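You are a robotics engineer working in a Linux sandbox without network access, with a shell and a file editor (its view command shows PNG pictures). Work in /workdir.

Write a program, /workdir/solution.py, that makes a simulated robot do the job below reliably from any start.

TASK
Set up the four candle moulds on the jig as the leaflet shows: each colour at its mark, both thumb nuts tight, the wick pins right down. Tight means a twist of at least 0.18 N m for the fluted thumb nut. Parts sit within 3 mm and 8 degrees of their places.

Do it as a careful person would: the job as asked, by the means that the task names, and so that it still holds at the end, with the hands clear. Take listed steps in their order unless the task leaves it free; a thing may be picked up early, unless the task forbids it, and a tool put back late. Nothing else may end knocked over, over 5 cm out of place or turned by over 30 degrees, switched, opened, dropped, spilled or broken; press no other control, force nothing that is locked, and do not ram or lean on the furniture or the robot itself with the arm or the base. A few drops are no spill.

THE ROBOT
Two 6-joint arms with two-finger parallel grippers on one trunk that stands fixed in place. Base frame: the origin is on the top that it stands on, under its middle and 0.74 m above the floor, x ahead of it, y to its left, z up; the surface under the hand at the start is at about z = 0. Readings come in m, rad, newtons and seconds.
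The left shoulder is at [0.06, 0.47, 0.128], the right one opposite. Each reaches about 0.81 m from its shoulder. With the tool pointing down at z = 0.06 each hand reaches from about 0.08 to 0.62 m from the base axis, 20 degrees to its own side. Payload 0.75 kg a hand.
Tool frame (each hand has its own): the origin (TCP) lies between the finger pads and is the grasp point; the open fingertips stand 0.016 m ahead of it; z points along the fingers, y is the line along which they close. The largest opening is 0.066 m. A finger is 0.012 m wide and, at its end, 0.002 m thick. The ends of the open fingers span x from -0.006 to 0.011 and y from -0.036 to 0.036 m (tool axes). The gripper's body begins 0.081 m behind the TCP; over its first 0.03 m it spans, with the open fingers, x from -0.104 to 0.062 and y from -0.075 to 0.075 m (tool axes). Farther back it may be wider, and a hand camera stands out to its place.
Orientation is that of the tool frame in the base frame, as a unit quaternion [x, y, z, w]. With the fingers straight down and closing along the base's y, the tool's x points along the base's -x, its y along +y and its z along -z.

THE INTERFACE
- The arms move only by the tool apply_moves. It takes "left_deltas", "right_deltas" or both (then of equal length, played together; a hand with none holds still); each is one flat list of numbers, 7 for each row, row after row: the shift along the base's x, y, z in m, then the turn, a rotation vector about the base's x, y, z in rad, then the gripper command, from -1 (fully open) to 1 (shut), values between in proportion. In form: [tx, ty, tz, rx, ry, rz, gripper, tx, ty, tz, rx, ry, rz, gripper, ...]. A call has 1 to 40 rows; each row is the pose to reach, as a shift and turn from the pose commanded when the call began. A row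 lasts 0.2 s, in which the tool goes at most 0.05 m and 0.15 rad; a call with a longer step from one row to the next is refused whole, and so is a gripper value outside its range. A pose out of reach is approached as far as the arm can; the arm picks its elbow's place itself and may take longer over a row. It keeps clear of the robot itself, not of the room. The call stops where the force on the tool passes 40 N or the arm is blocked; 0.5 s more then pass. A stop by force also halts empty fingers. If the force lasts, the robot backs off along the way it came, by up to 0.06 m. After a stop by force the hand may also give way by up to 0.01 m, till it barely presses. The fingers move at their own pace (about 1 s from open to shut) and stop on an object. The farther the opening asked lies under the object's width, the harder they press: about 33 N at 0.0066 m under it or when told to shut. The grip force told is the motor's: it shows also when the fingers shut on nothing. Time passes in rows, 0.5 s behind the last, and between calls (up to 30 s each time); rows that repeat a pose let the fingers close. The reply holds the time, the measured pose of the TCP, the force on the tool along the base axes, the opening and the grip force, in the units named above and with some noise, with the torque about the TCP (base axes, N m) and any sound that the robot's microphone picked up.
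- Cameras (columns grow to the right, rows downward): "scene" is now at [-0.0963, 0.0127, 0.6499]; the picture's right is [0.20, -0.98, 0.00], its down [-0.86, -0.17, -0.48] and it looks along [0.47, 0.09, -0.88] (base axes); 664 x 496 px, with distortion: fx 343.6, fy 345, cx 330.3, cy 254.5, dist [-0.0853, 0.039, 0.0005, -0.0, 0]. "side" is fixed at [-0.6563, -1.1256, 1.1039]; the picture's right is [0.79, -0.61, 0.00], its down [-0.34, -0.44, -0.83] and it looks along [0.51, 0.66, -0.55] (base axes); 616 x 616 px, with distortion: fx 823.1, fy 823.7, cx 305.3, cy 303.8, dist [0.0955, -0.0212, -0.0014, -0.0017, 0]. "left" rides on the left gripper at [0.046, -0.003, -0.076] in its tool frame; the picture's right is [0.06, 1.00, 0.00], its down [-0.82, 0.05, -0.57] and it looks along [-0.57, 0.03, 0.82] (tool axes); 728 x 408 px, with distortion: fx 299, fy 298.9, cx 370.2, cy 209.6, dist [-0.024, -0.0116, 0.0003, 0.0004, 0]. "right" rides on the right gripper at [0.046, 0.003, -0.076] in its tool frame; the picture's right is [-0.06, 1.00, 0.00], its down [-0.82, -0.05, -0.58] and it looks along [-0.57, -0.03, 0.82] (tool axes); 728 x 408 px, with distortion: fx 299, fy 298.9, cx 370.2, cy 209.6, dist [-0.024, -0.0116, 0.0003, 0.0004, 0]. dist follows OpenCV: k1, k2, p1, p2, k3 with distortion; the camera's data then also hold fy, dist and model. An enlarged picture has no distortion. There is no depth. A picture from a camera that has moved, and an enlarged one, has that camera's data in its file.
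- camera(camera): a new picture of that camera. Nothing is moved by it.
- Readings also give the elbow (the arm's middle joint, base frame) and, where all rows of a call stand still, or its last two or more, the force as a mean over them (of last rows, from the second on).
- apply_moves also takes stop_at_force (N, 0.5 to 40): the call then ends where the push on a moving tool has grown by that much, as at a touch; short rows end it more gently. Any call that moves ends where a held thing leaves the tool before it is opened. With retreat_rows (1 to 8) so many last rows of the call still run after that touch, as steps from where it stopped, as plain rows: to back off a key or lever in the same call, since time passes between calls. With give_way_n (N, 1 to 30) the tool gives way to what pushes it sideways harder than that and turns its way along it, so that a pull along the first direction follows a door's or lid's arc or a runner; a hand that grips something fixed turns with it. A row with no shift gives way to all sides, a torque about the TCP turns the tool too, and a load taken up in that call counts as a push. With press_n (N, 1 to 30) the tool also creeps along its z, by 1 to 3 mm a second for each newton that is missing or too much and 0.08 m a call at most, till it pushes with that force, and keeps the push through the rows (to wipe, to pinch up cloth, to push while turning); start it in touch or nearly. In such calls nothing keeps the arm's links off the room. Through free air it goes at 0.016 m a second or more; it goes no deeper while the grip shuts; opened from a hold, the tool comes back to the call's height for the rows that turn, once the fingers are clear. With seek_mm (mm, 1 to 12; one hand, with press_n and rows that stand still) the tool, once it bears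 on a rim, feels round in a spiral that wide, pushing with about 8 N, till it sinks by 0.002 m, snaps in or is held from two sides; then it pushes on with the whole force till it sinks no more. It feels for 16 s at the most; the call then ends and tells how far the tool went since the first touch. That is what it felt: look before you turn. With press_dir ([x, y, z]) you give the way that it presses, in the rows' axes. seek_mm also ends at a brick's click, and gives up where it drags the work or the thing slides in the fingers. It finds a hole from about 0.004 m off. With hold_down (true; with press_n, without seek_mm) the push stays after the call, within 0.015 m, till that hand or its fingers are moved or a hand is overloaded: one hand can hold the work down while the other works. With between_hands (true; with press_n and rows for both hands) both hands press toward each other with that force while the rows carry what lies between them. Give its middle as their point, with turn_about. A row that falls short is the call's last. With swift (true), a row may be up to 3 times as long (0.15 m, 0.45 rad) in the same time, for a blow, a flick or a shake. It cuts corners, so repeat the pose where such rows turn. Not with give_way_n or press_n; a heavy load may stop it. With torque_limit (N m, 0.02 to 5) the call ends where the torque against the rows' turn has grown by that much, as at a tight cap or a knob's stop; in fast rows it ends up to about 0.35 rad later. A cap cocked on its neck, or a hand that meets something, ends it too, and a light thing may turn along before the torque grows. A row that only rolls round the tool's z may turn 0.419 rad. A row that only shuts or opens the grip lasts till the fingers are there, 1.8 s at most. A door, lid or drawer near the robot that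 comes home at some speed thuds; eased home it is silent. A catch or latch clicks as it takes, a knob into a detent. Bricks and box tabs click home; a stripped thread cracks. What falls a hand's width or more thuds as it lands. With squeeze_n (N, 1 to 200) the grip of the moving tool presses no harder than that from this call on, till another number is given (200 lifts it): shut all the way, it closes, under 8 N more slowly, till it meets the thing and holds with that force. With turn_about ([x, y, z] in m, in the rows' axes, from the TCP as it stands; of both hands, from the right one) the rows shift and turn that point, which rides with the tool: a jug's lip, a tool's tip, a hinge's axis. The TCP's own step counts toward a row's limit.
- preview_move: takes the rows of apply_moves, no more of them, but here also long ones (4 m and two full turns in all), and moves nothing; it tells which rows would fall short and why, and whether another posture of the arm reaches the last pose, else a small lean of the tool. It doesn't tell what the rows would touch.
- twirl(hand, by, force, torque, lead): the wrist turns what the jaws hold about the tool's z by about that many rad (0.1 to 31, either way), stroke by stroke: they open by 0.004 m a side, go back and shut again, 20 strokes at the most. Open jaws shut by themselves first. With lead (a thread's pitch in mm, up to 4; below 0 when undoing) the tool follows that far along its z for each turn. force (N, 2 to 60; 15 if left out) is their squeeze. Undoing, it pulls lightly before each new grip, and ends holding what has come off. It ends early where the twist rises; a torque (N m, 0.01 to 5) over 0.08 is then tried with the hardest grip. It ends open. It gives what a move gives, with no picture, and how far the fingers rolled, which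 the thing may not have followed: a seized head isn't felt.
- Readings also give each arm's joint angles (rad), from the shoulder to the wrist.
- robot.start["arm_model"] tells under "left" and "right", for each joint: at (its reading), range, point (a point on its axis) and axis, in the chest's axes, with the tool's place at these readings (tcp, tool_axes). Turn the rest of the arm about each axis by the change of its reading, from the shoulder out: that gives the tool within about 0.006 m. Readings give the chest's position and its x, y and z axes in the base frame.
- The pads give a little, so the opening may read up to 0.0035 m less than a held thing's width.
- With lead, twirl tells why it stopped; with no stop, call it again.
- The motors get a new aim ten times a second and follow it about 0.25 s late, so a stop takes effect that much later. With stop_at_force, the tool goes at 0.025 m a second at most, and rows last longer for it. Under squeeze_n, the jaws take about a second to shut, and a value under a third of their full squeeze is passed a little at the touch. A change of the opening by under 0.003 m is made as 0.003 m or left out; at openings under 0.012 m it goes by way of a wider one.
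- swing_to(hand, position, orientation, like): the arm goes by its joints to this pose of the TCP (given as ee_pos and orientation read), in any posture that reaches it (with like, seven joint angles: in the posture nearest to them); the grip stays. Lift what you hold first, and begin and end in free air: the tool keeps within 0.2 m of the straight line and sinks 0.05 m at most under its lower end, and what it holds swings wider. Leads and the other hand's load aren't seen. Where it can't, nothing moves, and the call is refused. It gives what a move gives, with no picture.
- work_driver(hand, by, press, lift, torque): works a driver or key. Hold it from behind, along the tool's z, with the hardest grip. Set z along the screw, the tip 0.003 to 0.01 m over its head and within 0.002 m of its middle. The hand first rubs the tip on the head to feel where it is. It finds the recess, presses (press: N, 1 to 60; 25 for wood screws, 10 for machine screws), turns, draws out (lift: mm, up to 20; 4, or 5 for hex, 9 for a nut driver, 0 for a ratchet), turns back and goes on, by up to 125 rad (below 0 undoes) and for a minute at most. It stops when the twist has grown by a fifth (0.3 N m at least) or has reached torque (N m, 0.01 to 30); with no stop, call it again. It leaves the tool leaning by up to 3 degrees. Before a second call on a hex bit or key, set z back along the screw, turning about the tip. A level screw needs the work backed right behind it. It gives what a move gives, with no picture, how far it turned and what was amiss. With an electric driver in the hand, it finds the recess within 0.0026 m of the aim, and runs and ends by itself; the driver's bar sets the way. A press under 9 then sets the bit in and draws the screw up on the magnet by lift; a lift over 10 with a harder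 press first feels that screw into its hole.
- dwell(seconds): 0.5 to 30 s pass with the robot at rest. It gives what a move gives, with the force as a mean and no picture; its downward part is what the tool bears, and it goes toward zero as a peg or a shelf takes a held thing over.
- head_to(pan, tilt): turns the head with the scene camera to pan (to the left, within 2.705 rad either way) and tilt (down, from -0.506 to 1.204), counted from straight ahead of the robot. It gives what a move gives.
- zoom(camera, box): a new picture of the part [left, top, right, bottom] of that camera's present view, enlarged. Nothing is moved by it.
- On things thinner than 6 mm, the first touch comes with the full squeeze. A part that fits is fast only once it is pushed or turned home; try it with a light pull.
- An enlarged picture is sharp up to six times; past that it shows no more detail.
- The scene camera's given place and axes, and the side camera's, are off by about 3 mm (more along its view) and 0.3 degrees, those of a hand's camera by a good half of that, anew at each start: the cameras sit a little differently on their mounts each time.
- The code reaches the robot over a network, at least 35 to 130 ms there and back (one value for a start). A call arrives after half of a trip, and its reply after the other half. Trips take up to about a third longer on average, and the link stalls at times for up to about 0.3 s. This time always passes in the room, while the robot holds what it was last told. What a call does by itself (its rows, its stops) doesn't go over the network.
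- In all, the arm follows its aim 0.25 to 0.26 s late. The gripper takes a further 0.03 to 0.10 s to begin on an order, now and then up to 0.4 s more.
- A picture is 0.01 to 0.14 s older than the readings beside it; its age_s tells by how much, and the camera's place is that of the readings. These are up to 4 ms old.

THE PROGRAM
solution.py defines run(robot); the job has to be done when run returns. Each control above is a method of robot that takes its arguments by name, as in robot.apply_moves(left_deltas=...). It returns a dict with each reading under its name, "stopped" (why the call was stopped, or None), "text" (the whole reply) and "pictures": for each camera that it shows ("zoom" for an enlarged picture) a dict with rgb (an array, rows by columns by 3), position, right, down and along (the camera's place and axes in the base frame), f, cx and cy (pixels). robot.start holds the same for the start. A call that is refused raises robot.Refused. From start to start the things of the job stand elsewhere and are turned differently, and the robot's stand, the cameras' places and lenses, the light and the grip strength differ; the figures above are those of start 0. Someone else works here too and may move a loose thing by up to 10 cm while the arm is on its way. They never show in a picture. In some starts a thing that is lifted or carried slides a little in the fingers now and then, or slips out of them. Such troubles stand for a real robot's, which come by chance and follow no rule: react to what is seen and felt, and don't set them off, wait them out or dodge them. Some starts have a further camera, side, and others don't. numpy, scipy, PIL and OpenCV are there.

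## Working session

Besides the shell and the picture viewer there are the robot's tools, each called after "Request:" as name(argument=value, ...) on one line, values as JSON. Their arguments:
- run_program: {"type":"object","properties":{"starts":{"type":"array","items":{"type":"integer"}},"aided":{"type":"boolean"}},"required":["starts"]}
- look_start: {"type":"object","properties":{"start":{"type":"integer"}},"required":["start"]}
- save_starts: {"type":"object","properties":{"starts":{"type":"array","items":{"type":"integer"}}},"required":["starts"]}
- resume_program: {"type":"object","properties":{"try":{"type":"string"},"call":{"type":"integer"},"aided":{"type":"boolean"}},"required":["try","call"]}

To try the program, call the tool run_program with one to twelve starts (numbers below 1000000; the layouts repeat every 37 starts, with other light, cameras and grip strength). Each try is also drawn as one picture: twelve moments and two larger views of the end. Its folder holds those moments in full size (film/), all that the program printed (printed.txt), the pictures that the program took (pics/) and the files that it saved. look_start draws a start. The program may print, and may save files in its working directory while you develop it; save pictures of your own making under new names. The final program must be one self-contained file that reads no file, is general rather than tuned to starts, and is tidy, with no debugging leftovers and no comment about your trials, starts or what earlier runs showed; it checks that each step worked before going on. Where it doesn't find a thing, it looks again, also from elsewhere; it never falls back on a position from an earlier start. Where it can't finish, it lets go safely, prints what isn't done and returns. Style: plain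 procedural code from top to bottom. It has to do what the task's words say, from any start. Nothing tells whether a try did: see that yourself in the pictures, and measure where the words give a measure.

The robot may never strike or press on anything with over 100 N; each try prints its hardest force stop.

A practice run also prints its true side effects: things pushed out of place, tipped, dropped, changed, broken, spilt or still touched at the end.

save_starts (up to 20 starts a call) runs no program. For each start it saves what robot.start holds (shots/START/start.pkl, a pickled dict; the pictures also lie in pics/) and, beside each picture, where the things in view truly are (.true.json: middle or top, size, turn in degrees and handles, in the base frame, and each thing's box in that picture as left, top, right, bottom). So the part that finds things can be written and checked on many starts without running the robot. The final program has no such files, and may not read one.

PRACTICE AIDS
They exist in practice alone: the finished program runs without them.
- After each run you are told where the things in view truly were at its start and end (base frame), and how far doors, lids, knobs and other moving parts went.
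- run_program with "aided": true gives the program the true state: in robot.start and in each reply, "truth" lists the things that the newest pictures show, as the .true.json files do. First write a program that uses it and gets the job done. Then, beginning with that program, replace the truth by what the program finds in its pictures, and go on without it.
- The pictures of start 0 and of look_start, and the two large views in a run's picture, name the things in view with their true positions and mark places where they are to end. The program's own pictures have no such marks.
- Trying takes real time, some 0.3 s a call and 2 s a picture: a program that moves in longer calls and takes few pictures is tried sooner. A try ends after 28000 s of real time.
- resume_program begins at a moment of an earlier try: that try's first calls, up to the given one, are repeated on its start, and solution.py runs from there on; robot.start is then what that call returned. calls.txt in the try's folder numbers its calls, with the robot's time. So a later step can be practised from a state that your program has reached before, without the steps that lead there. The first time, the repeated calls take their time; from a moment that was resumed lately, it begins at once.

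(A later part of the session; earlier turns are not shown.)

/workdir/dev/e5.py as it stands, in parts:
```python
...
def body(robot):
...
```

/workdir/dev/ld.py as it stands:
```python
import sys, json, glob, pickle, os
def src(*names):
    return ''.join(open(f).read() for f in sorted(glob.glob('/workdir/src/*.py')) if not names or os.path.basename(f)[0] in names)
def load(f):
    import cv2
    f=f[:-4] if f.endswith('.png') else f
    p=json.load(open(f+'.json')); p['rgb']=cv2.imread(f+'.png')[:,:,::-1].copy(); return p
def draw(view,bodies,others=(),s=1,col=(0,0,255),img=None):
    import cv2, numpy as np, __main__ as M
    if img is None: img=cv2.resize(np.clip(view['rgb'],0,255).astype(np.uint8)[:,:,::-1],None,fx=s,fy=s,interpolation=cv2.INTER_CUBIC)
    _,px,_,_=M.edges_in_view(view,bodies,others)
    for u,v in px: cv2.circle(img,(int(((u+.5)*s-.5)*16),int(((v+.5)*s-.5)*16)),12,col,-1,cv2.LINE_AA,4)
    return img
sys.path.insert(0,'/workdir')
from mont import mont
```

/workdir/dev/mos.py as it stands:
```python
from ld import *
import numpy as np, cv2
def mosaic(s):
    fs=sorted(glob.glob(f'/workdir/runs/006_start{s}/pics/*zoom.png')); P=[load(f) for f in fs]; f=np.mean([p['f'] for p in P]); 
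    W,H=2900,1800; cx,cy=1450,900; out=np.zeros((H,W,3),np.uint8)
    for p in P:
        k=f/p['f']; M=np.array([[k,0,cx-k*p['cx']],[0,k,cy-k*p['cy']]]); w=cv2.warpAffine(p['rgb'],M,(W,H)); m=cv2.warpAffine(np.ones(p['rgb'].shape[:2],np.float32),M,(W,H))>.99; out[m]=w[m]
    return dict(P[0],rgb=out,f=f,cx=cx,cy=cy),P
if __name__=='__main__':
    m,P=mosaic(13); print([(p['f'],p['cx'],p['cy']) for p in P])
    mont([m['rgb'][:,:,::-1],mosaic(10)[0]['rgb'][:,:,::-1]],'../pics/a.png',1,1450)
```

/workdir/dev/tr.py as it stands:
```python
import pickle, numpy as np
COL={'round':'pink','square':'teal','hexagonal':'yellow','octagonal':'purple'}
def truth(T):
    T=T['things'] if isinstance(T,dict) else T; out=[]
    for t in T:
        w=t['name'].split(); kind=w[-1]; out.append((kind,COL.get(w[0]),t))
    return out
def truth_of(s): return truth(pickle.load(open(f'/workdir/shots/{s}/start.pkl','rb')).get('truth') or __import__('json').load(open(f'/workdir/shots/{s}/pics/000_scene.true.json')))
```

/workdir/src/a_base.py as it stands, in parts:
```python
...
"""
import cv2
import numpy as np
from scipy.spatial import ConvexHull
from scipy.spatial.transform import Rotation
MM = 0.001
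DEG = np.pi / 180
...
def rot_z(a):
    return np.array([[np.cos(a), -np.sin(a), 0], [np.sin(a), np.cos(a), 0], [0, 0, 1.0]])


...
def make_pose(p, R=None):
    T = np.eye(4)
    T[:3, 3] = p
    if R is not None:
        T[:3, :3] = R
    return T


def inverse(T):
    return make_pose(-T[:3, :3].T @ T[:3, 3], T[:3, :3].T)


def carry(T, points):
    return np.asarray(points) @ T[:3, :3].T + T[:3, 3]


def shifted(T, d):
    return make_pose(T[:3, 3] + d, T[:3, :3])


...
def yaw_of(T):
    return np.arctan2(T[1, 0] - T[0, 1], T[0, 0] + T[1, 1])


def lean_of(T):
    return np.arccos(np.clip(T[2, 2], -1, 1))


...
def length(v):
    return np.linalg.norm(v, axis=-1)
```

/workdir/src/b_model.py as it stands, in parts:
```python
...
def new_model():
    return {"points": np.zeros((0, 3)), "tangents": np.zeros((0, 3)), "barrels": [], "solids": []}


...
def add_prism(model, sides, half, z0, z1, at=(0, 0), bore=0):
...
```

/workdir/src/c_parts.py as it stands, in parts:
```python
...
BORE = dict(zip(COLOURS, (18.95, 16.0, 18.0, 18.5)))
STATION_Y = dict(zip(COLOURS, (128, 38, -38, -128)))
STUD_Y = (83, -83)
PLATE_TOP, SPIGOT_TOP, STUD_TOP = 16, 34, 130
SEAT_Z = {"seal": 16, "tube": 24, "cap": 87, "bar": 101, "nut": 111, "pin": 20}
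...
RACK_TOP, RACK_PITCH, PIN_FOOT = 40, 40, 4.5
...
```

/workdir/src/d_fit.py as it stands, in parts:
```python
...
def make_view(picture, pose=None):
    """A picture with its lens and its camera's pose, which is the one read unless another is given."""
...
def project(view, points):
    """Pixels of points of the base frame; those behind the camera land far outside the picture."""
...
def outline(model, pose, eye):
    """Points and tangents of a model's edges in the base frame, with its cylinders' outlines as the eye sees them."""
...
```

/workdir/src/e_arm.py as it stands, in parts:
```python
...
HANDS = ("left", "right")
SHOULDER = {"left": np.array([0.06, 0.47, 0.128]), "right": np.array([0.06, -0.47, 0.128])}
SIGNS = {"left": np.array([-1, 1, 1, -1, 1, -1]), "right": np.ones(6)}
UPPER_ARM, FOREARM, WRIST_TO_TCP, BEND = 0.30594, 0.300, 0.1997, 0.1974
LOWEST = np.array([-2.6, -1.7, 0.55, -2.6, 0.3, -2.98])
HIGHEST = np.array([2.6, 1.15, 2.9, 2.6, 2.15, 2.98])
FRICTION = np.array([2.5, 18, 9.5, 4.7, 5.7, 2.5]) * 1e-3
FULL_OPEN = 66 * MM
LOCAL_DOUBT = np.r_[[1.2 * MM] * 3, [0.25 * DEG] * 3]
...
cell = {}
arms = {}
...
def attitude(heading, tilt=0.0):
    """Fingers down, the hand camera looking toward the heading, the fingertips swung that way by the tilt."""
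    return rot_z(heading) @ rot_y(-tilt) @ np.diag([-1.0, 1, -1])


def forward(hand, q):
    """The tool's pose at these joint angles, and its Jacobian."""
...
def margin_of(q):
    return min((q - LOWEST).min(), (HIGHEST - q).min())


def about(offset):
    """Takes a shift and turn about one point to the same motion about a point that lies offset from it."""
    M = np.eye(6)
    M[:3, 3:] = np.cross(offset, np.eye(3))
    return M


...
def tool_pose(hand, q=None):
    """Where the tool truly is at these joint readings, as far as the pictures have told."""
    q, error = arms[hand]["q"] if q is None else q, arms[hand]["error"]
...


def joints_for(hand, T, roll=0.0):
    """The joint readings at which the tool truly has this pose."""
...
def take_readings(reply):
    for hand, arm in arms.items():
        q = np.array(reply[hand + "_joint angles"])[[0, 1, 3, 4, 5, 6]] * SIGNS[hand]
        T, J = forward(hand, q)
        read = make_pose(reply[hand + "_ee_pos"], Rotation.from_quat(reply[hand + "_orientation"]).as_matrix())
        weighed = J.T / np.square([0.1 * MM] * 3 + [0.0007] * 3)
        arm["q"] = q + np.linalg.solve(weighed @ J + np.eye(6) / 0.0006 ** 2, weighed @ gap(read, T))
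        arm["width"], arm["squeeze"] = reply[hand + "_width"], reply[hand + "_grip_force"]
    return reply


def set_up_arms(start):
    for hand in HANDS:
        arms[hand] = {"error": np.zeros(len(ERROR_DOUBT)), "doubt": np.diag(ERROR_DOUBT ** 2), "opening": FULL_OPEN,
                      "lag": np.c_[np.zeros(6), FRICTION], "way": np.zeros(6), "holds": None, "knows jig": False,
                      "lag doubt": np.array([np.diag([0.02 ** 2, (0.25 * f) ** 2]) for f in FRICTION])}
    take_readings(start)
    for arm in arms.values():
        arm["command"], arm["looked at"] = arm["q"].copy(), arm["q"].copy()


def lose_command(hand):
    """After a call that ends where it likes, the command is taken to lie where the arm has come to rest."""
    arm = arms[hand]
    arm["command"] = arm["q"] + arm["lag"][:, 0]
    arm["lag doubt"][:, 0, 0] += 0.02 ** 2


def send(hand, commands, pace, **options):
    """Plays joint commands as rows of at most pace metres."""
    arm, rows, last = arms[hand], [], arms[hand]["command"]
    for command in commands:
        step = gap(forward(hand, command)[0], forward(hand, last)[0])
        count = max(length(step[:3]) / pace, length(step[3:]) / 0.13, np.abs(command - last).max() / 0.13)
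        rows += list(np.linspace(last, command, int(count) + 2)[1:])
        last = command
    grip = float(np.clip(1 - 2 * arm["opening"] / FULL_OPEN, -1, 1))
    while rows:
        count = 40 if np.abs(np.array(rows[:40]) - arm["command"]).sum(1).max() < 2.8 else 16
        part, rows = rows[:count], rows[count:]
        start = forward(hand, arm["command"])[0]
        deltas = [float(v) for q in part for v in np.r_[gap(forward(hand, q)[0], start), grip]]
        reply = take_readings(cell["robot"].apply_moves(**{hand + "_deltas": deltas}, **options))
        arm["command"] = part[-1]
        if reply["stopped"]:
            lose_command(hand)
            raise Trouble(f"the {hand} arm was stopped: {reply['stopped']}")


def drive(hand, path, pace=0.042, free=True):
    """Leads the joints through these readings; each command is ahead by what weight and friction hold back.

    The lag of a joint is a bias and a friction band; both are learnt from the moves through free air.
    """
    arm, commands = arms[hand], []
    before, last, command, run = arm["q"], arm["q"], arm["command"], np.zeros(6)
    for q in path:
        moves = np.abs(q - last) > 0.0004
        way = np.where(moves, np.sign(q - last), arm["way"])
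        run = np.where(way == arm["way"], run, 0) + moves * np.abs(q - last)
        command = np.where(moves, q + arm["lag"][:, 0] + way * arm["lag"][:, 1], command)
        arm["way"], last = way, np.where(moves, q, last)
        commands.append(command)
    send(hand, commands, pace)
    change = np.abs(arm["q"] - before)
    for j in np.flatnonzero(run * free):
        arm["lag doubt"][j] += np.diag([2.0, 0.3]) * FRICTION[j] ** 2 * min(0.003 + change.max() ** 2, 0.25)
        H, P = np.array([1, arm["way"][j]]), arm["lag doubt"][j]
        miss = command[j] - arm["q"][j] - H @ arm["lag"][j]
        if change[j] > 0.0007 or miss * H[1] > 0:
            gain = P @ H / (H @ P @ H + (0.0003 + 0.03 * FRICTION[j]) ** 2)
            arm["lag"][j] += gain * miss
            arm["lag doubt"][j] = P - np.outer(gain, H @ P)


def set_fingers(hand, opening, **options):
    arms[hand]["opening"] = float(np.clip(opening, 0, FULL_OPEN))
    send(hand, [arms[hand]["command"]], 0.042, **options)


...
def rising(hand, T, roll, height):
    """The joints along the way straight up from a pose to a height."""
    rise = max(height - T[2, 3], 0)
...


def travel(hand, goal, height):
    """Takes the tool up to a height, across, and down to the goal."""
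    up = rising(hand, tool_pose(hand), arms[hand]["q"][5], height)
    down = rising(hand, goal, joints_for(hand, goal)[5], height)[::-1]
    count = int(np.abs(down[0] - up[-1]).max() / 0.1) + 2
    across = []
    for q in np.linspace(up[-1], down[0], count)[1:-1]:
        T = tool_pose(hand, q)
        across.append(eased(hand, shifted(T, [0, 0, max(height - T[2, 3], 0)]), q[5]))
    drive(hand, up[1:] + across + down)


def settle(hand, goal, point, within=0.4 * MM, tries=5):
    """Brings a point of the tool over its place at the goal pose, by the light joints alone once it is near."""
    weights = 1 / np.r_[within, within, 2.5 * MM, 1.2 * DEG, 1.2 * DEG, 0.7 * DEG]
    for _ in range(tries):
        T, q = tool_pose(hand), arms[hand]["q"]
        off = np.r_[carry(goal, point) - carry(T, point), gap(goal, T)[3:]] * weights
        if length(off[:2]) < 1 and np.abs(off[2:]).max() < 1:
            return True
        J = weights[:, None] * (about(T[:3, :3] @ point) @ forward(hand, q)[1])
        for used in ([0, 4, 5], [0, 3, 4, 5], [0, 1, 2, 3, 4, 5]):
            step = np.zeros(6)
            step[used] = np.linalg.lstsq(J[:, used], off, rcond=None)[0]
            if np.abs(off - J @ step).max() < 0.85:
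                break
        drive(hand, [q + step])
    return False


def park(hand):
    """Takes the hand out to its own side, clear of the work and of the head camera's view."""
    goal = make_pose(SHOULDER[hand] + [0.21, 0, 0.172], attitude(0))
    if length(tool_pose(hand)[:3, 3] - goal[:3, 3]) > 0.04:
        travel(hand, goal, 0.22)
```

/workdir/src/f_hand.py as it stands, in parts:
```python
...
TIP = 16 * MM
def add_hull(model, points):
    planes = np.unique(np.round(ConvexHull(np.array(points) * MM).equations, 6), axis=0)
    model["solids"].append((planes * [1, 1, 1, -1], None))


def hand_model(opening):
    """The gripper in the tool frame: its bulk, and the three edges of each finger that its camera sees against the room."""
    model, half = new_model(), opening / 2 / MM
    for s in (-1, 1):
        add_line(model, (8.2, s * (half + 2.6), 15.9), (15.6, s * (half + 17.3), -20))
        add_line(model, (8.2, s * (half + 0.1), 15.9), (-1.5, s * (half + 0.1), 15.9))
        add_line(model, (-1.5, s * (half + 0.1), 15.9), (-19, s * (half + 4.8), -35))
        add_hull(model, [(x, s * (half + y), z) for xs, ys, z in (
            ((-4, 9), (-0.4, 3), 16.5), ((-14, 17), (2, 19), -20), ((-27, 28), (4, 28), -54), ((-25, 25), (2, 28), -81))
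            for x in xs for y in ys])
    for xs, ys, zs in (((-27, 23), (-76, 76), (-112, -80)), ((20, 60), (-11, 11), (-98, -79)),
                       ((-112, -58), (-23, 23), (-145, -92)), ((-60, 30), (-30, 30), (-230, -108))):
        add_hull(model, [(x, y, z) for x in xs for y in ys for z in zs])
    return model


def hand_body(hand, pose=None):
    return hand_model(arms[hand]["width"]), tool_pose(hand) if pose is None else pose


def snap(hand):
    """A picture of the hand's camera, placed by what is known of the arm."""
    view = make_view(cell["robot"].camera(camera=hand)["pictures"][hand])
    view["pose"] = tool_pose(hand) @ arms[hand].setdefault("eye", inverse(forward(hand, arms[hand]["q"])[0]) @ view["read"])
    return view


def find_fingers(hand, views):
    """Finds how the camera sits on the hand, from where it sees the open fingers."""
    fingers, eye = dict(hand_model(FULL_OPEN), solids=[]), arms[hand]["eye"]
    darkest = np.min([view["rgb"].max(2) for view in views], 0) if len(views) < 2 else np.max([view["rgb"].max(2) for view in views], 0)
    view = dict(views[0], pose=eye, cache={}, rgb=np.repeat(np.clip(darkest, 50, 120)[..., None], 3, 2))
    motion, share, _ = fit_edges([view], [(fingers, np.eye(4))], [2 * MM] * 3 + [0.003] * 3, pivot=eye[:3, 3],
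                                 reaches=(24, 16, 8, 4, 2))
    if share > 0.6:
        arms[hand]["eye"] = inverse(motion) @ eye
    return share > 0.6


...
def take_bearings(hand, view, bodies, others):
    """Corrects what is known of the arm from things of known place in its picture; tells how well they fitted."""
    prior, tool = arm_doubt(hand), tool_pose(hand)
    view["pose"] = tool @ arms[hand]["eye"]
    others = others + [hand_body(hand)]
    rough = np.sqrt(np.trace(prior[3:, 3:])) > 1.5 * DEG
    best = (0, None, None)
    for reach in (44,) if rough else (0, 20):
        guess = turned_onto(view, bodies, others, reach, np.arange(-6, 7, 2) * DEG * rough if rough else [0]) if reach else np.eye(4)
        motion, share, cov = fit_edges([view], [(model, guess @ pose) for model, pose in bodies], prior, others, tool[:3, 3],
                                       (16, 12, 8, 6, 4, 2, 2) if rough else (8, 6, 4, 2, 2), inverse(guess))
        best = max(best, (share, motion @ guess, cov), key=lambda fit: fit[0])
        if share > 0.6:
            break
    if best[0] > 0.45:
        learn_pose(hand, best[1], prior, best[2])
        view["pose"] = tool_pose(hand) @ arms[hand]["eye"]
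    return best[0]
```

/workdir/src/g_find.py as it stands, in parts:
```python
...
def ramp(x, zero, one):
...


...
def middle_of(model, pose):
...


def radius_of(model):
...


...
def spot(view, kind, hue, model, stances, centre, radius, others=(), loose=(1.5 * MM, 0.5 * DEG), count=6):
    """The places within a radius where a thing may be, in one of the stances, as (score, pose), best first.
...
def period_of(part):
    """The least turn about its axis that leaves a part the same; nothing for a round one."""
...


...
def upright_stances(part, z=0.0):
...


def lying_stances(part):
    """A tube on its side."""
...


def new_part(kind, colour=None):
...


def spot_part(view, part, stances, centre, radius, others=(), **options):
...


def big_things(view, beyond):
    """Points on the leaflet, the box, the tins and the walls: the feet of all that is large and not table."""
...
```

View /workdir/pics/a.png

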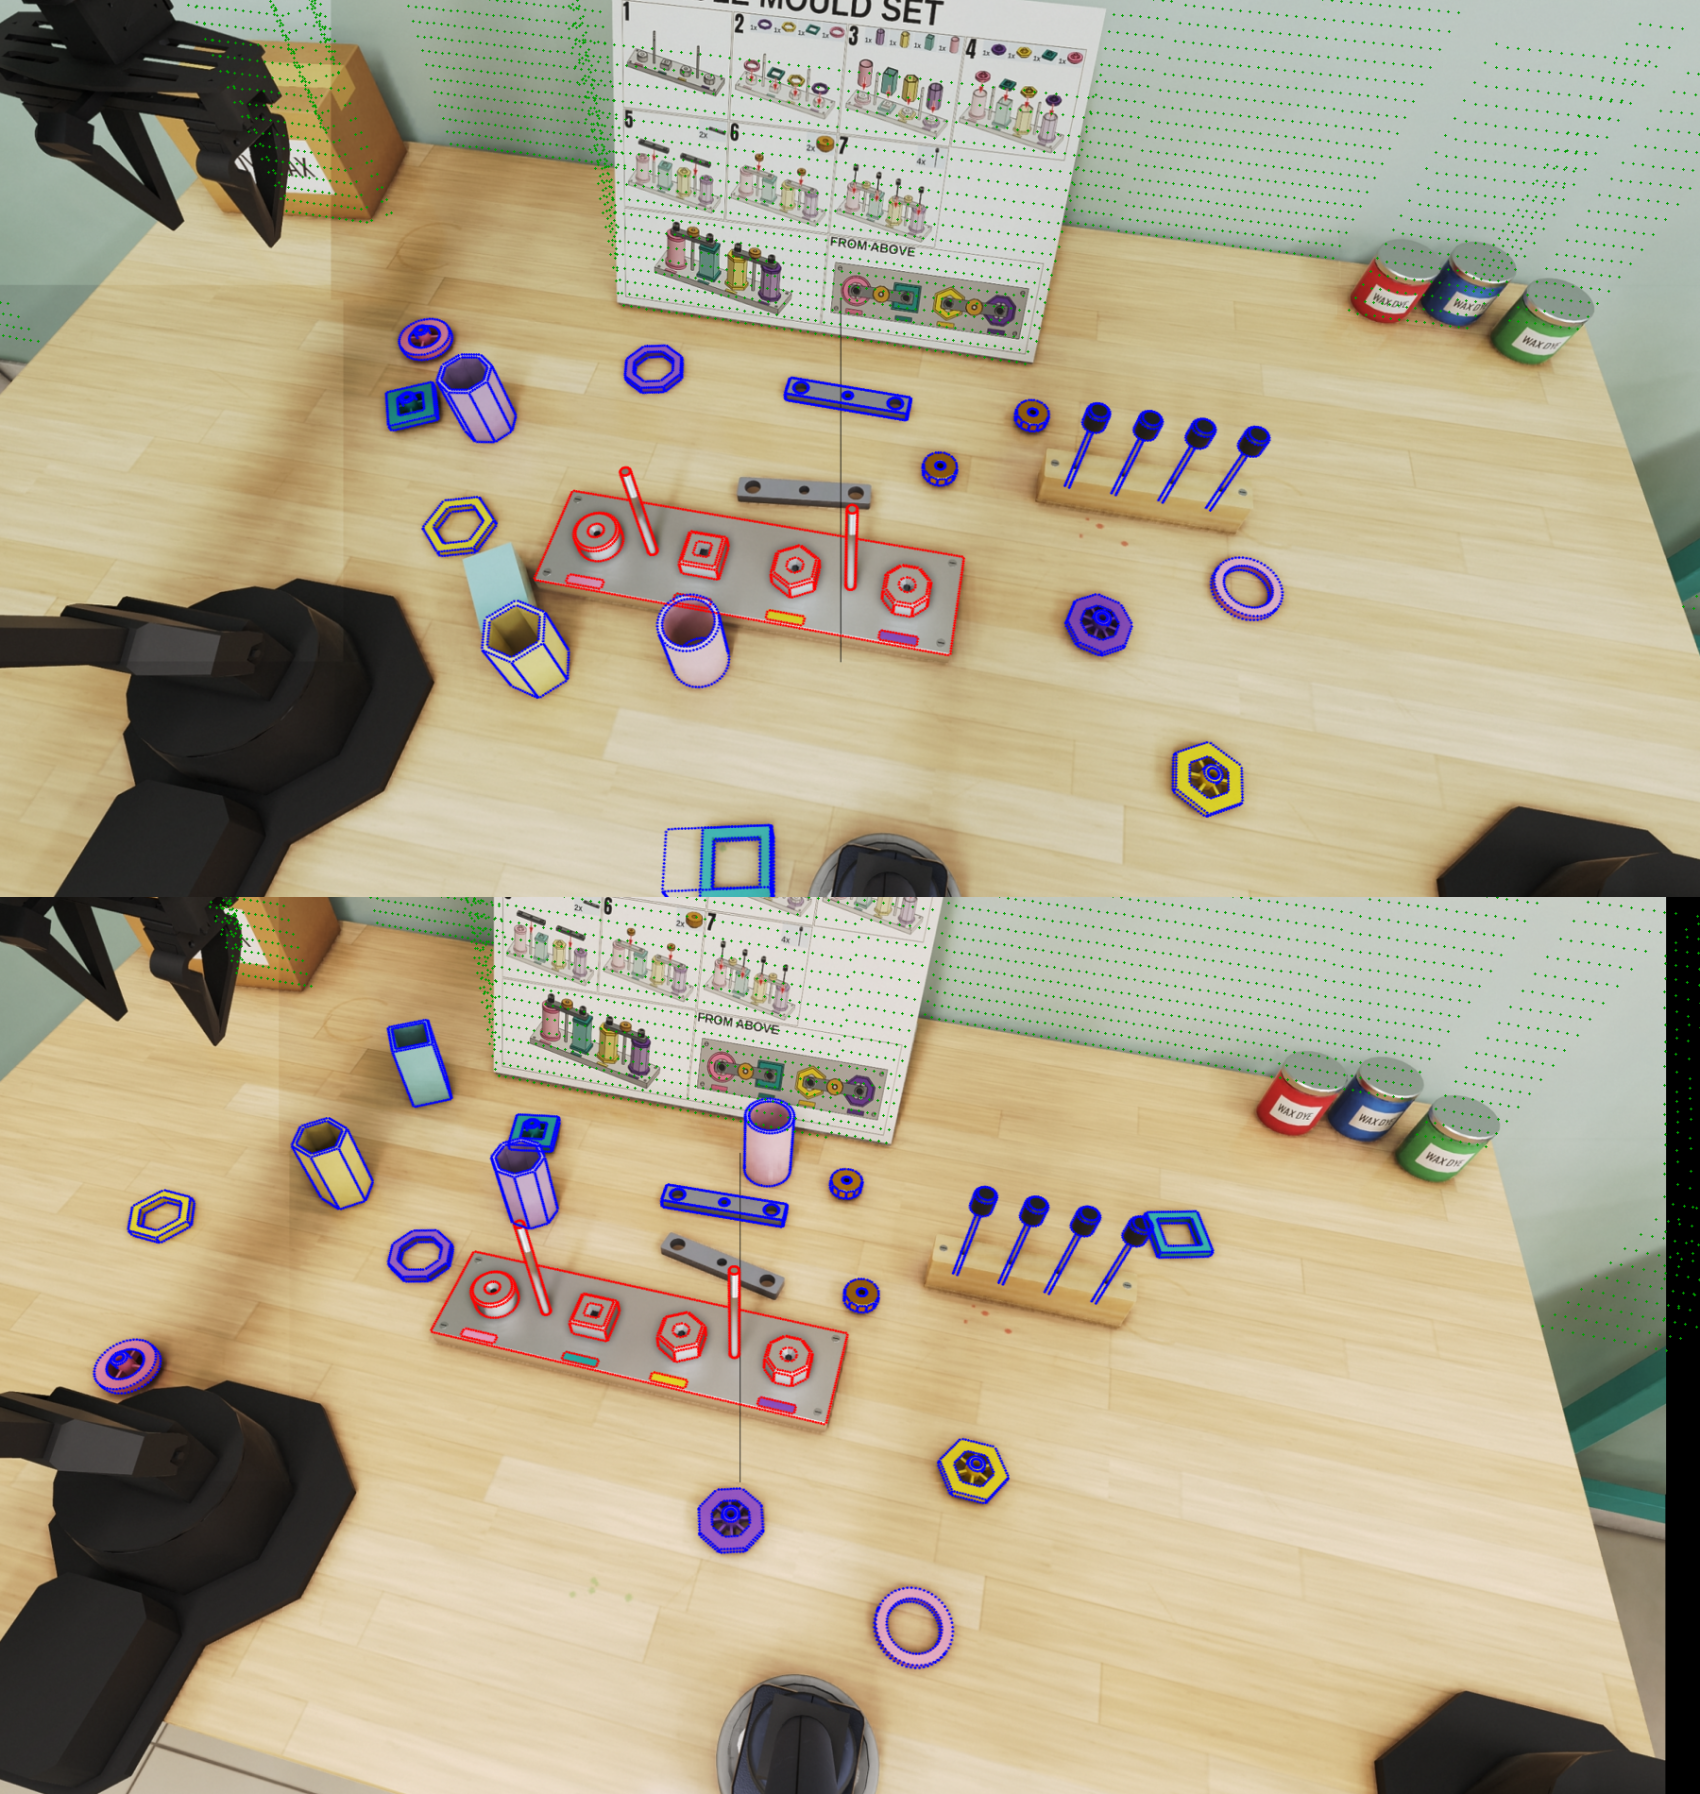

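```bash
cd /workdir; python3 - <<'E'
import re
s=open('src/e_arm.py').read()
s=s.replace('''FRICTION = np.array([2.5, 18, 9.5, 4.7, 5.7, 2.5]) * 1e-3
''','''SAG_AND_FRICTION = np.array([[0, 3.0], [-22.8, 17.6], [-5.6, 8.5], [0, 3.5], [0, 4.6], [0, 3.0]]) * 1e-3
SCATTER = np.array([2, 2.8, 4, 2, 3.3, 2.5]) * 1e-3
''')
s=s.replace('''                      "lag": np.c_[np.zeros(6), FRICTION], "way": np.zeros(6), "holds": None, "knows jig": False,
                      "lag doubt": np.array([np.diag([0.02 ** 2, (0.25 * f) ** 2]) for f in FRICTION])}''',
'''                      "lag": np.zeros((6, 2)), "lag doubt": np.array([np.diag([0.7, 0.4]) * s * s for s in SCATTER]),
                      "holds": None, "in step": False, "knows jig": False}''')
a=s.index('def lose_command'); b=s.index('def send(')
s=s[:a]+'''def lag_at(hand, q):
    """For each joint, how far its command must be ahead for the weight, and for friction either way."""
    out = UPPER_ARM * np.sin(q[1] + BEND) + FOREARM * np.sin(q[1] + q[2])
    return SAG_AND_FRICTION + arms[hand]["lag"] + np.outer(np.eye(6)[1], [-0.056, 0.038]) * (out - 0.45)


def lose_command(hand):
    """After a call that ends where it likes, the command is taken to lie where the arm has come to rest."""
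    arms[hand]["command"], arms[hand]["in step"] = arms[hand]["q"].copy(), False


def regain_command(hand):
    """In free air, an absolute move to about where the tool is makes its commanded pose known again."""
    arm = arms[hand]
    command = np.clip(arm["q"] + lag_at(hand, arm["q"]) @ [1, 0], LOWEST, HIGHEST)
    T, like = forward(hand, command)[0], np.insert(arm["q"] * SIGNS[hand], 2, 0)
    try:
        take_readings(cell["robot"].swing_to(hand=hand, position=T[:3, 3].tolist(), like=like.tolist(),
                                             orientation=Rotation.from_matrix(T[:3, :3]).as_quat().tolist()))
        arm["command"], arm["in step"] = command, True
    except cell["robot"].Refused:
        pass


'''+s[b:]
a=s.index('def drive('); b=s.index('def set_fingers')
s=s[:a]+'''def drive(hand, path, free=True):
    """Leads the joints through these readings; each command is ahead by what weight and friction hold back.

    Moves through free air teach how much that is.
    """
    arm, commands = arms[hand], []
    last, way, run = arm["q"], np.zeros(6), np.zeros(6)
    for q in path:
        moves = np.abs(q - last) > np.where(way * (q - last) > 0, 0, 0.001)
        turned = moves & (np.sign(q - last) != way)
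        run = np.where(turned, 0, run) + moves * np.abs(q - last)
        way, last = np.where(moves, np.sign(q - last), way), np.where(moves, q, last)
        commands.append(last + (lag_at(hand, last) * np.c_[np.ones(6), way]).sum(1))
    send(hand, commands)
    if free and arm["in step"]:
        for j in np.flatnonzero(run > 0.006):
            H, P = np.array([1, way[j]]), arm["lag doubt"][j] + np.diag([0.02, 0.004]) * SCATTER[j] ** 2
            gain = P @ H / (H @ P @ H + SCATTER[j] ** 2)
            arm["lag"][j] += gain * np.clip(last[j] - arm["q"][j], -3 * SCATTER[j], 3 * SCATTER[j])
            arm["lag doubt"][j] = P - np.outer(gain, H @ P)


def relax(hand):
    """Takes the push off the tool where it stands."""
    drive(hand, [arms[hand]["q"]], free=False)


'''+s[b:]
s=s.replace('def send(hand, commands, pace, **options):\n    """Plays joint commands as rows of at most pace metres."""','def send(hand, commands, **options):\n    """Plays joint commands, in as many rows and calls as they need."""').replace('length(step[:3]) / pace','length(step[:3]) / 0.044').replace('send(hand, [arms[hand]["command"]], 0.042, **options)','send(hand, [arms[hand]["command"]], **options)')
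s=s.replace('''    up = rising(hand, tool_pose(hand), arms[hand]["q"][5], height)
''','''    up = rising(hand, tool_pose(hand), arms[hand]["q"][5], height)
    if not arms[hand]["in step"]:
        drive(hand, up[1:])
        regain_command(hand)
        up = up[-1:] * 2
''')
a=s.index('def settle('); b=s.index('def park')
s=s[:a]+s[b:]
open('src/e_arm.py','w').write(s)
s=open('src/f_hand.py').read()
s=s.replace('''    darkest = np.min([view["rgb"].max(2) for view in views], 0) if len(views) < 2 else np.max([view["rgb"].max(2) for view in views], 0)
    view = dict(views[0], pose=eye, cache={}, rgb=np.repeat(np.clip(darkest, 50, 120)[..., None], 3, 2))
''','''    brightest = np.max([view["rgb"].max(2) for view in views], 0)
    view = dict(views[0], pose=eye, cache={}, rgb=np.repeat(np.clip(brightest, 30, 160)[..., None], 3, 2))
''')
s=s.replace('''def hand_model(opening):
    """The gripper in the tool frame: its bulk, and the three edges of each finger that its camera sees against the room."""
    model, half = new_model(), opening / 2 / MM
''','''@functools.cache
def hand_model(opening):
    """The gripper in the tool frame (opening in mm): its bulk, and the edges of the fingers that its camera sees."""
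    model, half = dict(new_model(), corners=[]), opening / 2
''').replace('''    model["solids"].append((planes * [1, 1, 1, -1], None))
''','''    model["solids"].append((planes * [1, 1, 1, -1], None))
    model["corners"] += [np.array(p) * MM for p in points if p[2] < 0]
''').replace('hand_model(arms[hand]["width"])','hand_model(round(arms[hand]["width"] / MM))').replace('hand_model(FULL_OPEN)','hand_model(66)')
s=s.replace('''    view["pose"] = tool_pose(hand) @ arms[hand].setdefault("eye", inverse(forward(hand, arms[hand]["q"])[0]) @ view["read"])
''','''    view["pose"] = tool_pose(hand) @ arms[hand]["eye"]
''')
open('src/f_hand.py','w').write(s)
s=open('src/e_arm.py').read()
s=s.replace('''    for arm in arms.values():
        arm["command"], arm["looked at"] = arm["q"].copy(), arm["q"].copy()
''','''    for hand, arm in arms.items():
        arm["command"], arm["looked at"] = arm["q"].copy(), arm["q"].copy()
        arm["eye"] = inverse(forward(hand, arm["q"])[0]) @ make_view(start["pictures"][hand])["read"]
''')
open('src/e_arm.py','w').write(s)
s=open('src/a_base.py').read().replace('import cv2\n','import functools\n\nimport cv2\n'); open('src/a_base.py','w').write(s)
E
cat > src/h_survey.py <<'E'
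# ---------------------------------------------------------------- the survey of the table

SURE, LIKELY = 0.55, 0.42
TABLE_REACH = 0.72

parts = []
places = []


def rack_model():
    model = new_model()
    add_prism(model, 4, (12, 85), 0, RACK_TOP)
    return model


RACK = rack_model()


def head_view(picture):
    view = make_view(picture)
    view["pose"] = view["read"] @ cell.get("head error", np.eye(4))
    return view


def panorama():
    """The head camera's whole view in three times the detail, put together from nine enlarged pictures."""
    plain = cell["plain"] = head_view(cell["robot"].camera(camera="scene")["pictures"]["scene"])
    height, width = plain["rgb"].shape[:2]
    f, size = 3 * plain["f"][0], (3 * width, 3 * height)
    total, weight = np.zeros(size[::-1] + (3,), np.float32), np.full(size[::-1], 1e-6, np.float32)
    for left in np.linspace(0, 0.64 * width, 3):
        for top in np.linspace(0, 0.64 * height, 3):
            box = [int(left), int(top), int(left + 0.36 * width), int(top + 0.36 * height)]
            tile = head_view(cell["robot"].zoom(camera="scene", box=box)["pictures"]["zoom"])
            scale = f / tile["f"][0]
            warp = np.c_[np.eye(2) * scale, 3 * plain["centre"] - scale * tile["centre"]]
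            rows, columns = (np.minimum(np.arange(n), np.arange(n)[::-1]) for n in tile["rgb"].shape[:2])
            fade = cv2.warpAffine(np.minimum.outer(rows, columns).astype(np.float32), warp, size)
            total += cv2.warpAffine(tile["rgb"], warp, size, borderMode=cv2.BORDER_REPLICATE) * fade[..., None]
            weight += fade
    return dict(plain, rgb=total / weight[..., None], f=np.array([f, f]), centre=3 * plain["centre"], dist=np.zeros(5), cache={})


def close_up(point, radius):
    """An enlarged picture from the head camera of what lies around a point."""
    plain = cell["plain"]
    size = np.array(plain["rgb"].shape[1::-1])
    half = size * np.clip(radius * plain["f"][0] / length(point - plain["pose"][:3, 3]) / size[1], 1 / 12, 0.49)
    middle = np.clip(project(plain, point), half, size - half)
    box = np.r_[middle - half, middle + half].astype(int).tolist()
    return head_view(cell["robot"].zoom(camera="scene", box=box)["pictures"]["zoom"])


def find_jig(view):
    """Finds the jig, and from its standing level on the table how far the head camera is off."""
    stances = [make_pose([0, 0, 0], rot_z(yaw)) for yaw in np.arange(-24, 25, 6) * DEG]
    found = spot(view, "jig", "steel", JIG, stances, np.array([0.28, 0.0]), 0.4, loose=(4 * MM, 0.4 * DEG), count=8)
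    if not found or found[0][0] < SURE:
        return False
    seen, along = found[0][1], view["pose"][:3, 2]
    cell["jig"] = make_pose(seen[:3, 3] - along * seen[2, 3] / along[2], rot_z(yaw_of(seen)))
    view["pose"] = cell["plain"]["pose"] = cell["jig"] @ inverse(seen) @ view["pose"]
    cell["head error"] = inverse(view["read"]) @ view["pose"]
    cell["big things"] = big_things(view, cell["jig"][0, 3] + 0.12)
    return True


def list_the_work():
    """The parts, and their places in the order of the leaflet."""
    for kind in SEAT_Z:
        spots = [(None, y) for y in STUD_Y] if kind in ("bar", "nut") else STATION_Y.items()
        for colour, y in spots:
            part = new_part(kind, None if kind == "pin" else colour)
            name = f"{colour} {kind}" if colour else f"{'left' if y > 0 else 'right'} {kind}"
            pose = cell["jig"] @ make_pose([0, y * MM, SEAT_Z[kind] * MM], rot_z(90 * DEG))
            parts.append(part)
            places.append({"kind": kind, "colour": part["colour"], "name": name, "y": y, "pose": pose, "part": None})


def body_of(part):
    return part["model"], part["pose"]


def fixed_bodies():
    """The jig and what is seated on it."""
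    return [(JIG, cell["jig"])] + [body_of(part) for part in parts if part["seat"]]


def loose_parts():
    held = [arm["holds"] for arm in arms.values()]
    return [part for part in parts if not part["seat"] and not any(part is other for other in held)]


def loose_bodies(but=None):
    """The rack and the parts that are known to lie about."""
    rack = [(RACK, cell["rack"])] if "rack" in cell else []
    return rack + [body_of(part) for part in loose_parts() if part["pose"] is not None and part is not but]


def near(bodies, point, radius):
    return [(model, pose) for model, pose in bodies if length((middle_of(model, pose) - point)[:2]) < radius + radius_of(model)]


def is_taken(part, pose):
    """Whether another part is already known to be there."""
    middle = middle_of(part["model"], pose)
    return any(length(middle_of(*body_of(other)) - middle) < 0.35 * (SPAN[part["kind"]] + SPAN[other["kind"]])
               for other in parts if other is not part and other["pose"] is not None and not other["seat"])


def levelled(part, pose, stance):
    """A pose that was fitted, put back on the stance's height and lean."""
    turned = make_pose([0, 0, 0], rot_z(yaw_of(pose @ inverse(stance)))) @ stance
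    return shifted(turned, (middle_of(part["model"], pose) - middle_of(part["model"], turned)) * [1, 1, 0])


def sightings(view, part, centre, radius, others, odd):
    """Where a part may be in a picture, as (score, pose); odd says whether it may also have fallen over."""
    others = near(others, centre, radius + 0.1)
    if part["kind"] == "pin":
        return spot_part(view, part, upright_stances(part, PIN_FOOT * MM), centre, radius, others, loose=(1.5 * MM, 2 * DEG), count=10)
    kinds = [upright_stances(part)] + ([lying_stances(part)] if odd and part["kind"] == "tube" else [])
    return [(score, levelled(part, pose, stances[0])) for stances in kinds
            for score, pose in spot_part(view, part, stances, centre, radius, others, count=6 if part["colour"] else 10)]


def recognise(view, wanted, centre, radius, others=()):
    """Gives each wanted part the place that matches it best: first the plain cases, then those half hidden or fallen."""
    for part in wanted:
        part["pose"] = None
    for least, odd in ((SURE, False), (LIKELY, True)):
        missing, bodies = [part for part in wanted if part["pose"] is None], list(others) + fixed_bodies() + loose_bodies()
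        found = {part["name"]: part for part in missing}
        found = {name: sightings(view, part, centre, radius, bodies, odd) for name, part in found.items()}
        for score, pose, part in sorted([(*fit, part) for part in missing for fit in found[part["name"]]], key=lambda fit: -fit[0]):
            if score > least and part["pose"] is None and not is_taken(part, pose):
                part["pose"] = pose


def find_rack():
    """The rack is under the row of pins."""
    feet = np.array([part["pose"][:2, 3] for part in parts if part["kind"] == "pin" and part["pose"] is not None])
    if len(feet) > 1 and "rack" not in cell:
        along = np.linalg.svd(feet - feet.mean(0))[2][0]
        cell["rack"] = make_pose([*feet.mean(0), 0], rot_z(np.arctan2(along[0], -along[1])))


def survey():
    """With both hands out of the way, finds all loose parts from the head camera."""
    for hand in HANDS:
        park(hand)
    view = panorama()
    if "jig" not in cell:
        if not find_jig(view):
            return False
        list_the_work()
    recognise(view, loose_parts(), cell["jig"][:3, 3], TABLE_REACH)
    find_rack()
    return True


E
cat > src/i_plan.py <<'E'
# ---------------------------------------------------------------- choosing hand, grip and way

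PINCH_Z = {"seal": 4.5, "tube": 56, "cap": 10, "bar": 5.5, "nut": 10.5, "pin": 100}
TIPS_Z = {"seal": 1.2, "tube": 42, "cap": 4.5, "bar": 1.2, "nut": 3, "pin": 92.5}
MOUTH_Z = {"seal": SPIGOT_TOP, "tube": SPIGOT_TOP, "cap": 94, "bar": STUD_TOP, "nut": STUD_TOP, "pin": 111}
TILTS = np.array([0, 8, -8, 16, -16, 24, -24, 32]) * DEG
OVER_ALL = 0.145
HOPELESS = 1000.0


def width_of(part):
    wall = {"seal": 8, "tube": 3.3, "cap": 4.9}.get(part["kind"])
    return MM * (2 * (BORE[part["colour"]] + wall) if wall else {"bar": 20, "nut": 28.8, "pin": 17.6}[part["kind"]])


def pinching(point, heading, tilt, depth):
    """The tool pose that has this point between the pads, depth above the lowest corner of the fingertips."""
    R = attitude(heading, tilt)
    back = min((depth - 7 * MM * abs(np.sin(tilt))) / np.cos(tilt), TIP)
    return make_pose(point - R @ [1.5 * MM, 0, TIP - back], R)


def gripping(part, pose, heading, tilt):
    kind = part["kind"]
    return pinching(carry(pose, [0, 0, PINCH_Z[kind] * MM]), heading, tilt, (PINCH_Z[kind] - TIPS_Z[kind]) * MM)


def headings_of(part, pose):
    """The headings at which the fingers close on two flats."""
    first = yaw_of(pose) + (0 if part["kind"] == "bar" else 90 * DEG) if period_of(part) else 0
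    return first + np.arange(0, 2 * np.pi - 0.01, period_of(part) or 15 * DEG)


def obstacles(but=None):
    """Points on everything that the hand must not touch."""
    ring = np.c_[np.cos(np.arange(0, 6.28, 0.1)), np.sin(np.arange(0, 6.28, 0.1)), np.zeros(63)]
    columns = [(np.zeros(3), 0.045, 0.04), (np.zeros(3), 0.025, 0.4)]
    columns += [(SHOULDER[hand] * [1, 1, 0], radius, top) for hand in HANDS for radius, top in ((0.105, 0.025), (0.075, 0.17))]
    points = [foot + ring * radius + [0, 0, z] for foot, radius, top in columns for z in np.arange(top, 0, -0.02)]
    bodies = [body for body in fixed_bodies() + loose_bodies(but) if but is None or body[1] is not but["pose"]]
    return np.vstack(points + [cell["big things"]] + [outline(model, pose, np.array([0, 0, 1.0]))[0] for model, pose in bodies])


def clearance(tool, opening, points):
    """How far the hand stays from the points, and all but its fingertips from the table."""
    model, local = hand_model(round(opening / MM)), carry(inverse(tool), points)
    local = local[(np.abs(local - [-0.025, 0, -0.1]) < [0.11, 0.1, 0.14]).all(1)]
    gaps = [(local @ planes[:, :3].T - planes[:, 3]).max(1).min() for planes, _ in model["solids"] if len(local)]
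    return min(gaps + [carry(tool, model["corners"])[:, 2].min(), 0.02])


def strain(hand, tool, rise):
    """A cost that grows as a pose, or the one above it, comes near the arm's limits."""
    low, high = joints_for(hand, tool), joints_for(hand, shifted(tool, [0, 0, rise]))
    if min(margin_of(low), margin_of(high)) < 0:
        return HOPELESS
    return 3 * ramp(high[2], 1.1, LOWEST[2]) ** 2 + 3 * ramp(abs(low[5]), 2.7, HIGHEST[5]) + 0.1 * abs(low[5]) + abs(low[3])


def cost_of(hand, tool, width, rise, points):
    """What speaks against having the tool there with a thing of that width, and the opening to come and go with."""
    cost = strain(hand, tool, rise)
    if cost >= HOPELESS:
        return cost, FULL_OPEN
    poses, options = (tool, shifted(tool, [0, 0, 0.025]), shifted(tool, -0.03 * tool[:3, 2])), []
    for spare, price in ((12 * MM, 0), (7 * MM, 1.5)):
        room = min(clearance(pose, min(width + spare, FULL_OPEN), points) for pose in poses)
        options.append((cost + price + 8 * ramp(room, 10 * MM, 0) ** 2 + 3 * max(0, -room / MM), min(width + spare, FULL_OPEN)))
        if room > 6 * MM:
            break
    return min(options)


def best_grip(hand, part, pose, tilt, rise, points):
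    """The best of the grips on a part that stands at a pose: its cost, its heading and the opening."""
    points = points[length(points[:, :2] - pose[:2, 3]) < 0.22]
    options = [(*cost_of(hand, gripping(part, pose, heading, tilt), width_of(part), rise, points), heading)
               for heading in headings_of(part, pose)]
    cost, opening, heading = min(options)
    return {"cost": cost, "opening": opening, "heading": heading, "tilt": tilt}


def rise_at(part, pose):
    """How far a part has to go straight up to be clear of where it stands."""
    if pose[2, 3] > 10 * MM:
        return MOUTH_Z[part["kind"]] * MM - pose[2, 3] + 12 * MM
    return RACK_TOP * MM + 5 * MM if part["kind"] == "pin" else 0.025


def best_leg(part, start, end, hands, points, upright=False):
    """The best way for one hand to take a part from one pose to another."""
    best = {"cost": HOPELESS}
    for hand in hands:
        for tilt in TILTS[:1] if upright else TILTS:
            price = (tilt / (14 * DEG)) ** 2
            if price < best["cost"]:
                put = best_grip(hand, part, end, tilt, rise_at(part, end), points)
                if price + put["cost"] < best["cost"]:
                    take = best_grip(hand, part, start, tilt, rise_at(part, start), points)
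                    if price + put["cost"] + take["cost"] < best["cost"]:
                        best = {"cost": price + put["cost"] + take["cost"], "hand": hand, "take": take, "put": put}
    return best


def free_spots(part, points, middle=None):
    """Bare places on the table, those first that both hands reach best, or that are nearest to a middle."""
    grid = np.stack(np.meshgrid(np.arange(0.04, 0.56, 0.015), np.arange(-0.6, 0.6, 0.015), [0.0]), -1).reshape(-1, 3)
    room = cKDTree(points[points[:, 2] < 0.14][:, :2]).query(grid[:, :2])[0] - length(part["model"]["points"][:, :2]).max()
    far = np.max([length((grid - SHOULDER[hand])[:, :2]) for hand in HANDS], 0) if middle is None else length((grid - middle)[:, :2])
    on_jig = (np.abs(carry(inverse(cell["jig"]), grid)[:, :2]) < [0.05, 0.175]).all(1)
    order, spots = np.argsort(far + 1.5 * np.maximum(0.045 - room, 0)), []
    for index in order[(room[order] > 0.014) & ~on_jig[order]]:
        if len(spots) < 4 and all(length(grid[index] - other) > 0.04 for other in spots):
            spots.append(grid[index])
    return spots


def stopovers(part, place, points):
    """Places where a part can change hands or grips: the table, or for a pin another mould."""
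    if part["kind"] == "pin":
        return [other for other in places if other["kind"] == "pin" and other["part"] is None and other is not place]
    yaws = np.linspace(0, period_of(part), 3 if period_of(part) > 1 else 1, False)
    return [{"pose": make_pose(point, rot_z(yaw))} for point in free_spots(part, points) for yaw in yaws]


def plan_move(part, place):
    """The next move toward a place: straight there, or to a stopover if that is far better."""
    points, upright = obstacles(but=part), part["kind"] == "nut"
    best = dict(best_leg(part, part["pose"], place["pose"], HANDS, points, upright), to=place)
    detour = 5 + 10 * part.get("stopovers", 0)
    if best["cost"] > detour + 2:
        for stopover in stopovers(part, place, points):
            onward = best_leg(part, stopover["pose"], place["pose"], HANDS, points, upright)["cost"] + detour
            if onward < best["cost"]:
                leg = best_leg(part, part["pose"], stopover["pose"], HANDS, points)
                if leg["cost"] + onward < best["cost"]:
                    best = dict(leg, cost=leg["cost"] + onward, to=stopover)
    return best


E
sed -i 's/from scipy.spatial import ConvexHull/from scipy.spatial import ConvexHull, cKDTree/' src/a_base.py
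cd dev; cat > p1.py <<'E'
from mos import *
from tr import *
import time
exec(src('a','b','c','d','e','f','g','h','i'))
np.set_printoptions(precision=2,suppress=True,linewidth=200)
for s in map(int,sys.argv[1:]):
    cell.clear(); parts.clear(); places.clear(); set_up_arms(pickle.load(open(f'../shots/{s}/start.pkl','rb')))
    m,_=mosaic(s); v=make_view(m); t0=time.time()
    k=950/v['f'][0]; v=dict(v,rgb=cv2.resize(v['rgb'],None,fx=k,fy=k,interpolation=cv2.INTER_AREA),f=v['f']*k,centre=(v['centre']+.5)*k-.5); cell['plain']=dict(v)
    assert find_jig(v); list_the_work(); recognise(v,loose_parts(),cell['jig'][:3,3],TABLE_REACH); find_rack()
    line='%d jig %s %.0fs missing %s:'%(s,cell['jig'][:2,3]*1000,time.time()-t0,[p['name'] for p in parts if p['pose'] is None])
    for place in places:
        C=[p for p in loose_parts() if (p['kind'],p['colour'])==(place['kind'],place['colour']) and p['pose'] is not None and lean_of(p['pose'])<.3]
        if not C: continue
        P=[(plan_move(p,place),p) for p in C]; b,p=min(P,key=lambda x:x[0]['cost']); line+=' '+place['name'][:2]+place['kind'][0]+':'
        for _ in range(2):
            if b['cost']>=HOPELESS: line+='NONE'; break
            line+='%s%d(%.0f)'%(b['hand'][0].upper(),round(b['take']['tilt']/DEG),b['cost'])
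            if b['to'] is place: break
            p['pose']=b['to']['pose']; p['stopovers']=1; b=plan_move(p,place); line+='>'
        p['pose']=place['pose']; p['seat']=place; place['part']=p
    print(line,'%.0fs'%(time.time()-t0),flush=True)
E
(python3 p1.py 1 2 3 4 5 7 > /tmp/o1 2>&1 &  python3 p1.py 8 9 10 13 15 17 > /tmp/o2 2>&1; wait); cat /tmp/o1 /tmp/o2
```

```text
1 jig [285.77  -4.21] 15s missing ['bar']: pis:R0(6)>L8(1) tes:R0(5) yes:L-16(5) pus:L0(6)>R8(1) pit:L0(0) tet:L0(0) yet:R0(0) put:L24(5) pic:R24(5) tec:L0(1) yec:R0(1) puc:R0(1) leb:L16(2) len:R0(5)>L0(0) rin:R0(4) pip:R8(11)>L16(6) tep:R-16(5) yep:R8(1) pup:R0(0) 58s
2 jig [291.35 -99.35] 13s missing []: pis:R-8(1) tes:R0(5) yes:L0(10)>R-16(5) pus:R8(1) pit:L16(2) tet:L8(2) yet:L24(5) put:L0(5)>R0(0) pic:L0(1) tec:R0(1) yec:R0(1) puc:R-8(1) leb:R8(1) rib:R0(59) len:R0(0) rin:R0(0) pip:R-16(5) tep:R0(3) yep:R0(3) pup:R0(2) 35s
3 jig [243.75 -49.72] 13s missing []: pis:L8(1) tes:R0(5) yes:L16(5) pus:L0(6)>R8(1) pit:L0(0) tet:L0(0) yet:L16(2) put:L0(5)>R0(0) pic:L16(2) tec:L0(1) yec:R0(1) puc:R0(1) leb:L0(0) rib:R0(56) len:R0(2) rin:R0(0) pip:R-24(7) tep:R8(3) yep:R0(2) pup:R0(2) 33s
4 jig [289.96 101.2 ] 14s missing ['yellow tube', 'bar']: pis:R0(6)>L8(1) tes:L16(7) yes:L16(5) pus:L-8(1) pit:L0(0) tet:L0(0) put:L8(1) pic:L0(1) tec:L0(1) yec:L0(0) puc:R0(1) leb:L0(0) len:R0(5)>L0(0) rin:R-8(7)>L0(0) pip:R8(11)>L16(5) tep:R8(11)>L16(5) yep:R24(4) pup:R8(1) 62s
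5 jig [282.52   0.47] 10s missing []: pis:R0(6)>L8(1) tes:R8(5) yes:L16(5) pus:R8(1) pit:L0(0) tet:L0(0) yet:L8(1) put:L-24(5) pic:L0(1) tec:L0(1) yec:R0(1) puc:R0(1) leb:R16(4) rib:R32(52) len:R0(5)>L0(0) rin:R0(0) pip:R32(12) tep:R-16(5) yep:R8(3) pup:R0(2) 51s
7 jig [290.42   2.  ] 11s missing []: pis:R0(6)>L8(1) tes:R8(6) yes:L-16(5) pus:L0(6)>R8(1) pit:L0(0) tet:L0(0) yet:L8(0) put:L24(5) pic:L8(1) tec:L0(1) yec:R8(1) puc:R0(1) leb:L-16(2) rib:R8(1) len:R0(5)>L0(0) rin:R0(0) pip:R8(16)>L-16(8) tep:R-16(6) yep:R8(3) pup:R0(2) 57s
8 jig [239.82 -50.24] 15s missing []: pis:R0(6) tes:R0(5) yes:L-16(5) pus:R16(5) pit:R24(3) tet:L0(0) yet:L16(2) put:L0(5)>R0(0) pic:L0(1) tec:L0(1) yec:R0(1) puc:R0(1) leb:R8(1) rib:R0(54) len:R0(1) rin:R0(0) pip:R-24(7) tep:R8(3) yep:R0(2) pup:R0(2) 35s
9 jig [ 287.38 -103.98] 11s missing []: pis:R-8(1) tes:R0(5) yes:L0(10)>R-16(5) pus:L0(6)>R8(1) pit:L8(0) tet:L16(2) yet:R0(0) put:R0(0) pic:L8(1) tec:L-16(3) yec:R0(1) puc:R0(1) leb:R-24(47) rib:R0(57) len:R0(0) rin:R0(4) pip:R-16(5) tep:R0(3) yep:R0(3) pup:R0(2) 37s
10 jig [289.3 204.3] 12s missing []: pis:L8(1) tes:R0(10)>L0(5) yes:L-16(5) pus:L-8(1) pit:L-8(1) tet:L0(0) yet:L0(0) put:L0(0) pic:L0(1) tec:L0(1) yec:L8(1) puc:L0(1) leb:L0(0) rib:NONE len:L0(0) rin:L16(7)>L0(0) pip:L24(8) tep:L32(10) yep:R24(18)>L0(5) pup:R24(8) 76s
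13 jig [237.77 150.62] 12s missing ['bar']: pis:R0(6)>L8(1) tes:L0(6) yes:L-16(5) pus:L-8(1) pit:L0(0) yet:L0(0) put:L0(0) pic:L0(1) tec:L0(0) yec:R16(4) puc:R0(1) leb:L0(0) len:L0(0) rin:R8(5)>L0(0) pip:L32(9) tep:R8(10)>L0(3) yep:R32(6) pup:R16(2) 62s
15 jig [289.59  -7.36] 11s missing []: pis:R0(6)>L8(1) tes:R0(5) yes:L-16(5) pus:L0(6)>R8(1) pit:R24(5) tet:L0(0) yet:L8(1) put:L-24(6) pic:L0(1) tec:R8(1) yec:R0(1) puc:R8(2) leb:R16(3) rib:R32(9) len:R0(5)>L0(0) rin:R0(2) pip:R32(11) tep:R-16(5) yep:R0(3) pup:R0(2) 53s
17 jig [293.45   3.09] 12s missing ['teal seal', 'bar']: pis:R0(6)>L8(1) yes:L-16(5) pus:L0(6)>R8(1) pit:L0(0) tet:L0(0) yet:L8(1) put:L-24(5) pic:L0(1) tec:L16(2) yec:R0(1) puc:R0(1) leb:L24(4) len:R0(5)>L0(0) rin:R0(0) pip:R8(11)>L16(5) tep:R-16(6) yep:R8(1) pup:R0(0) 50s
```

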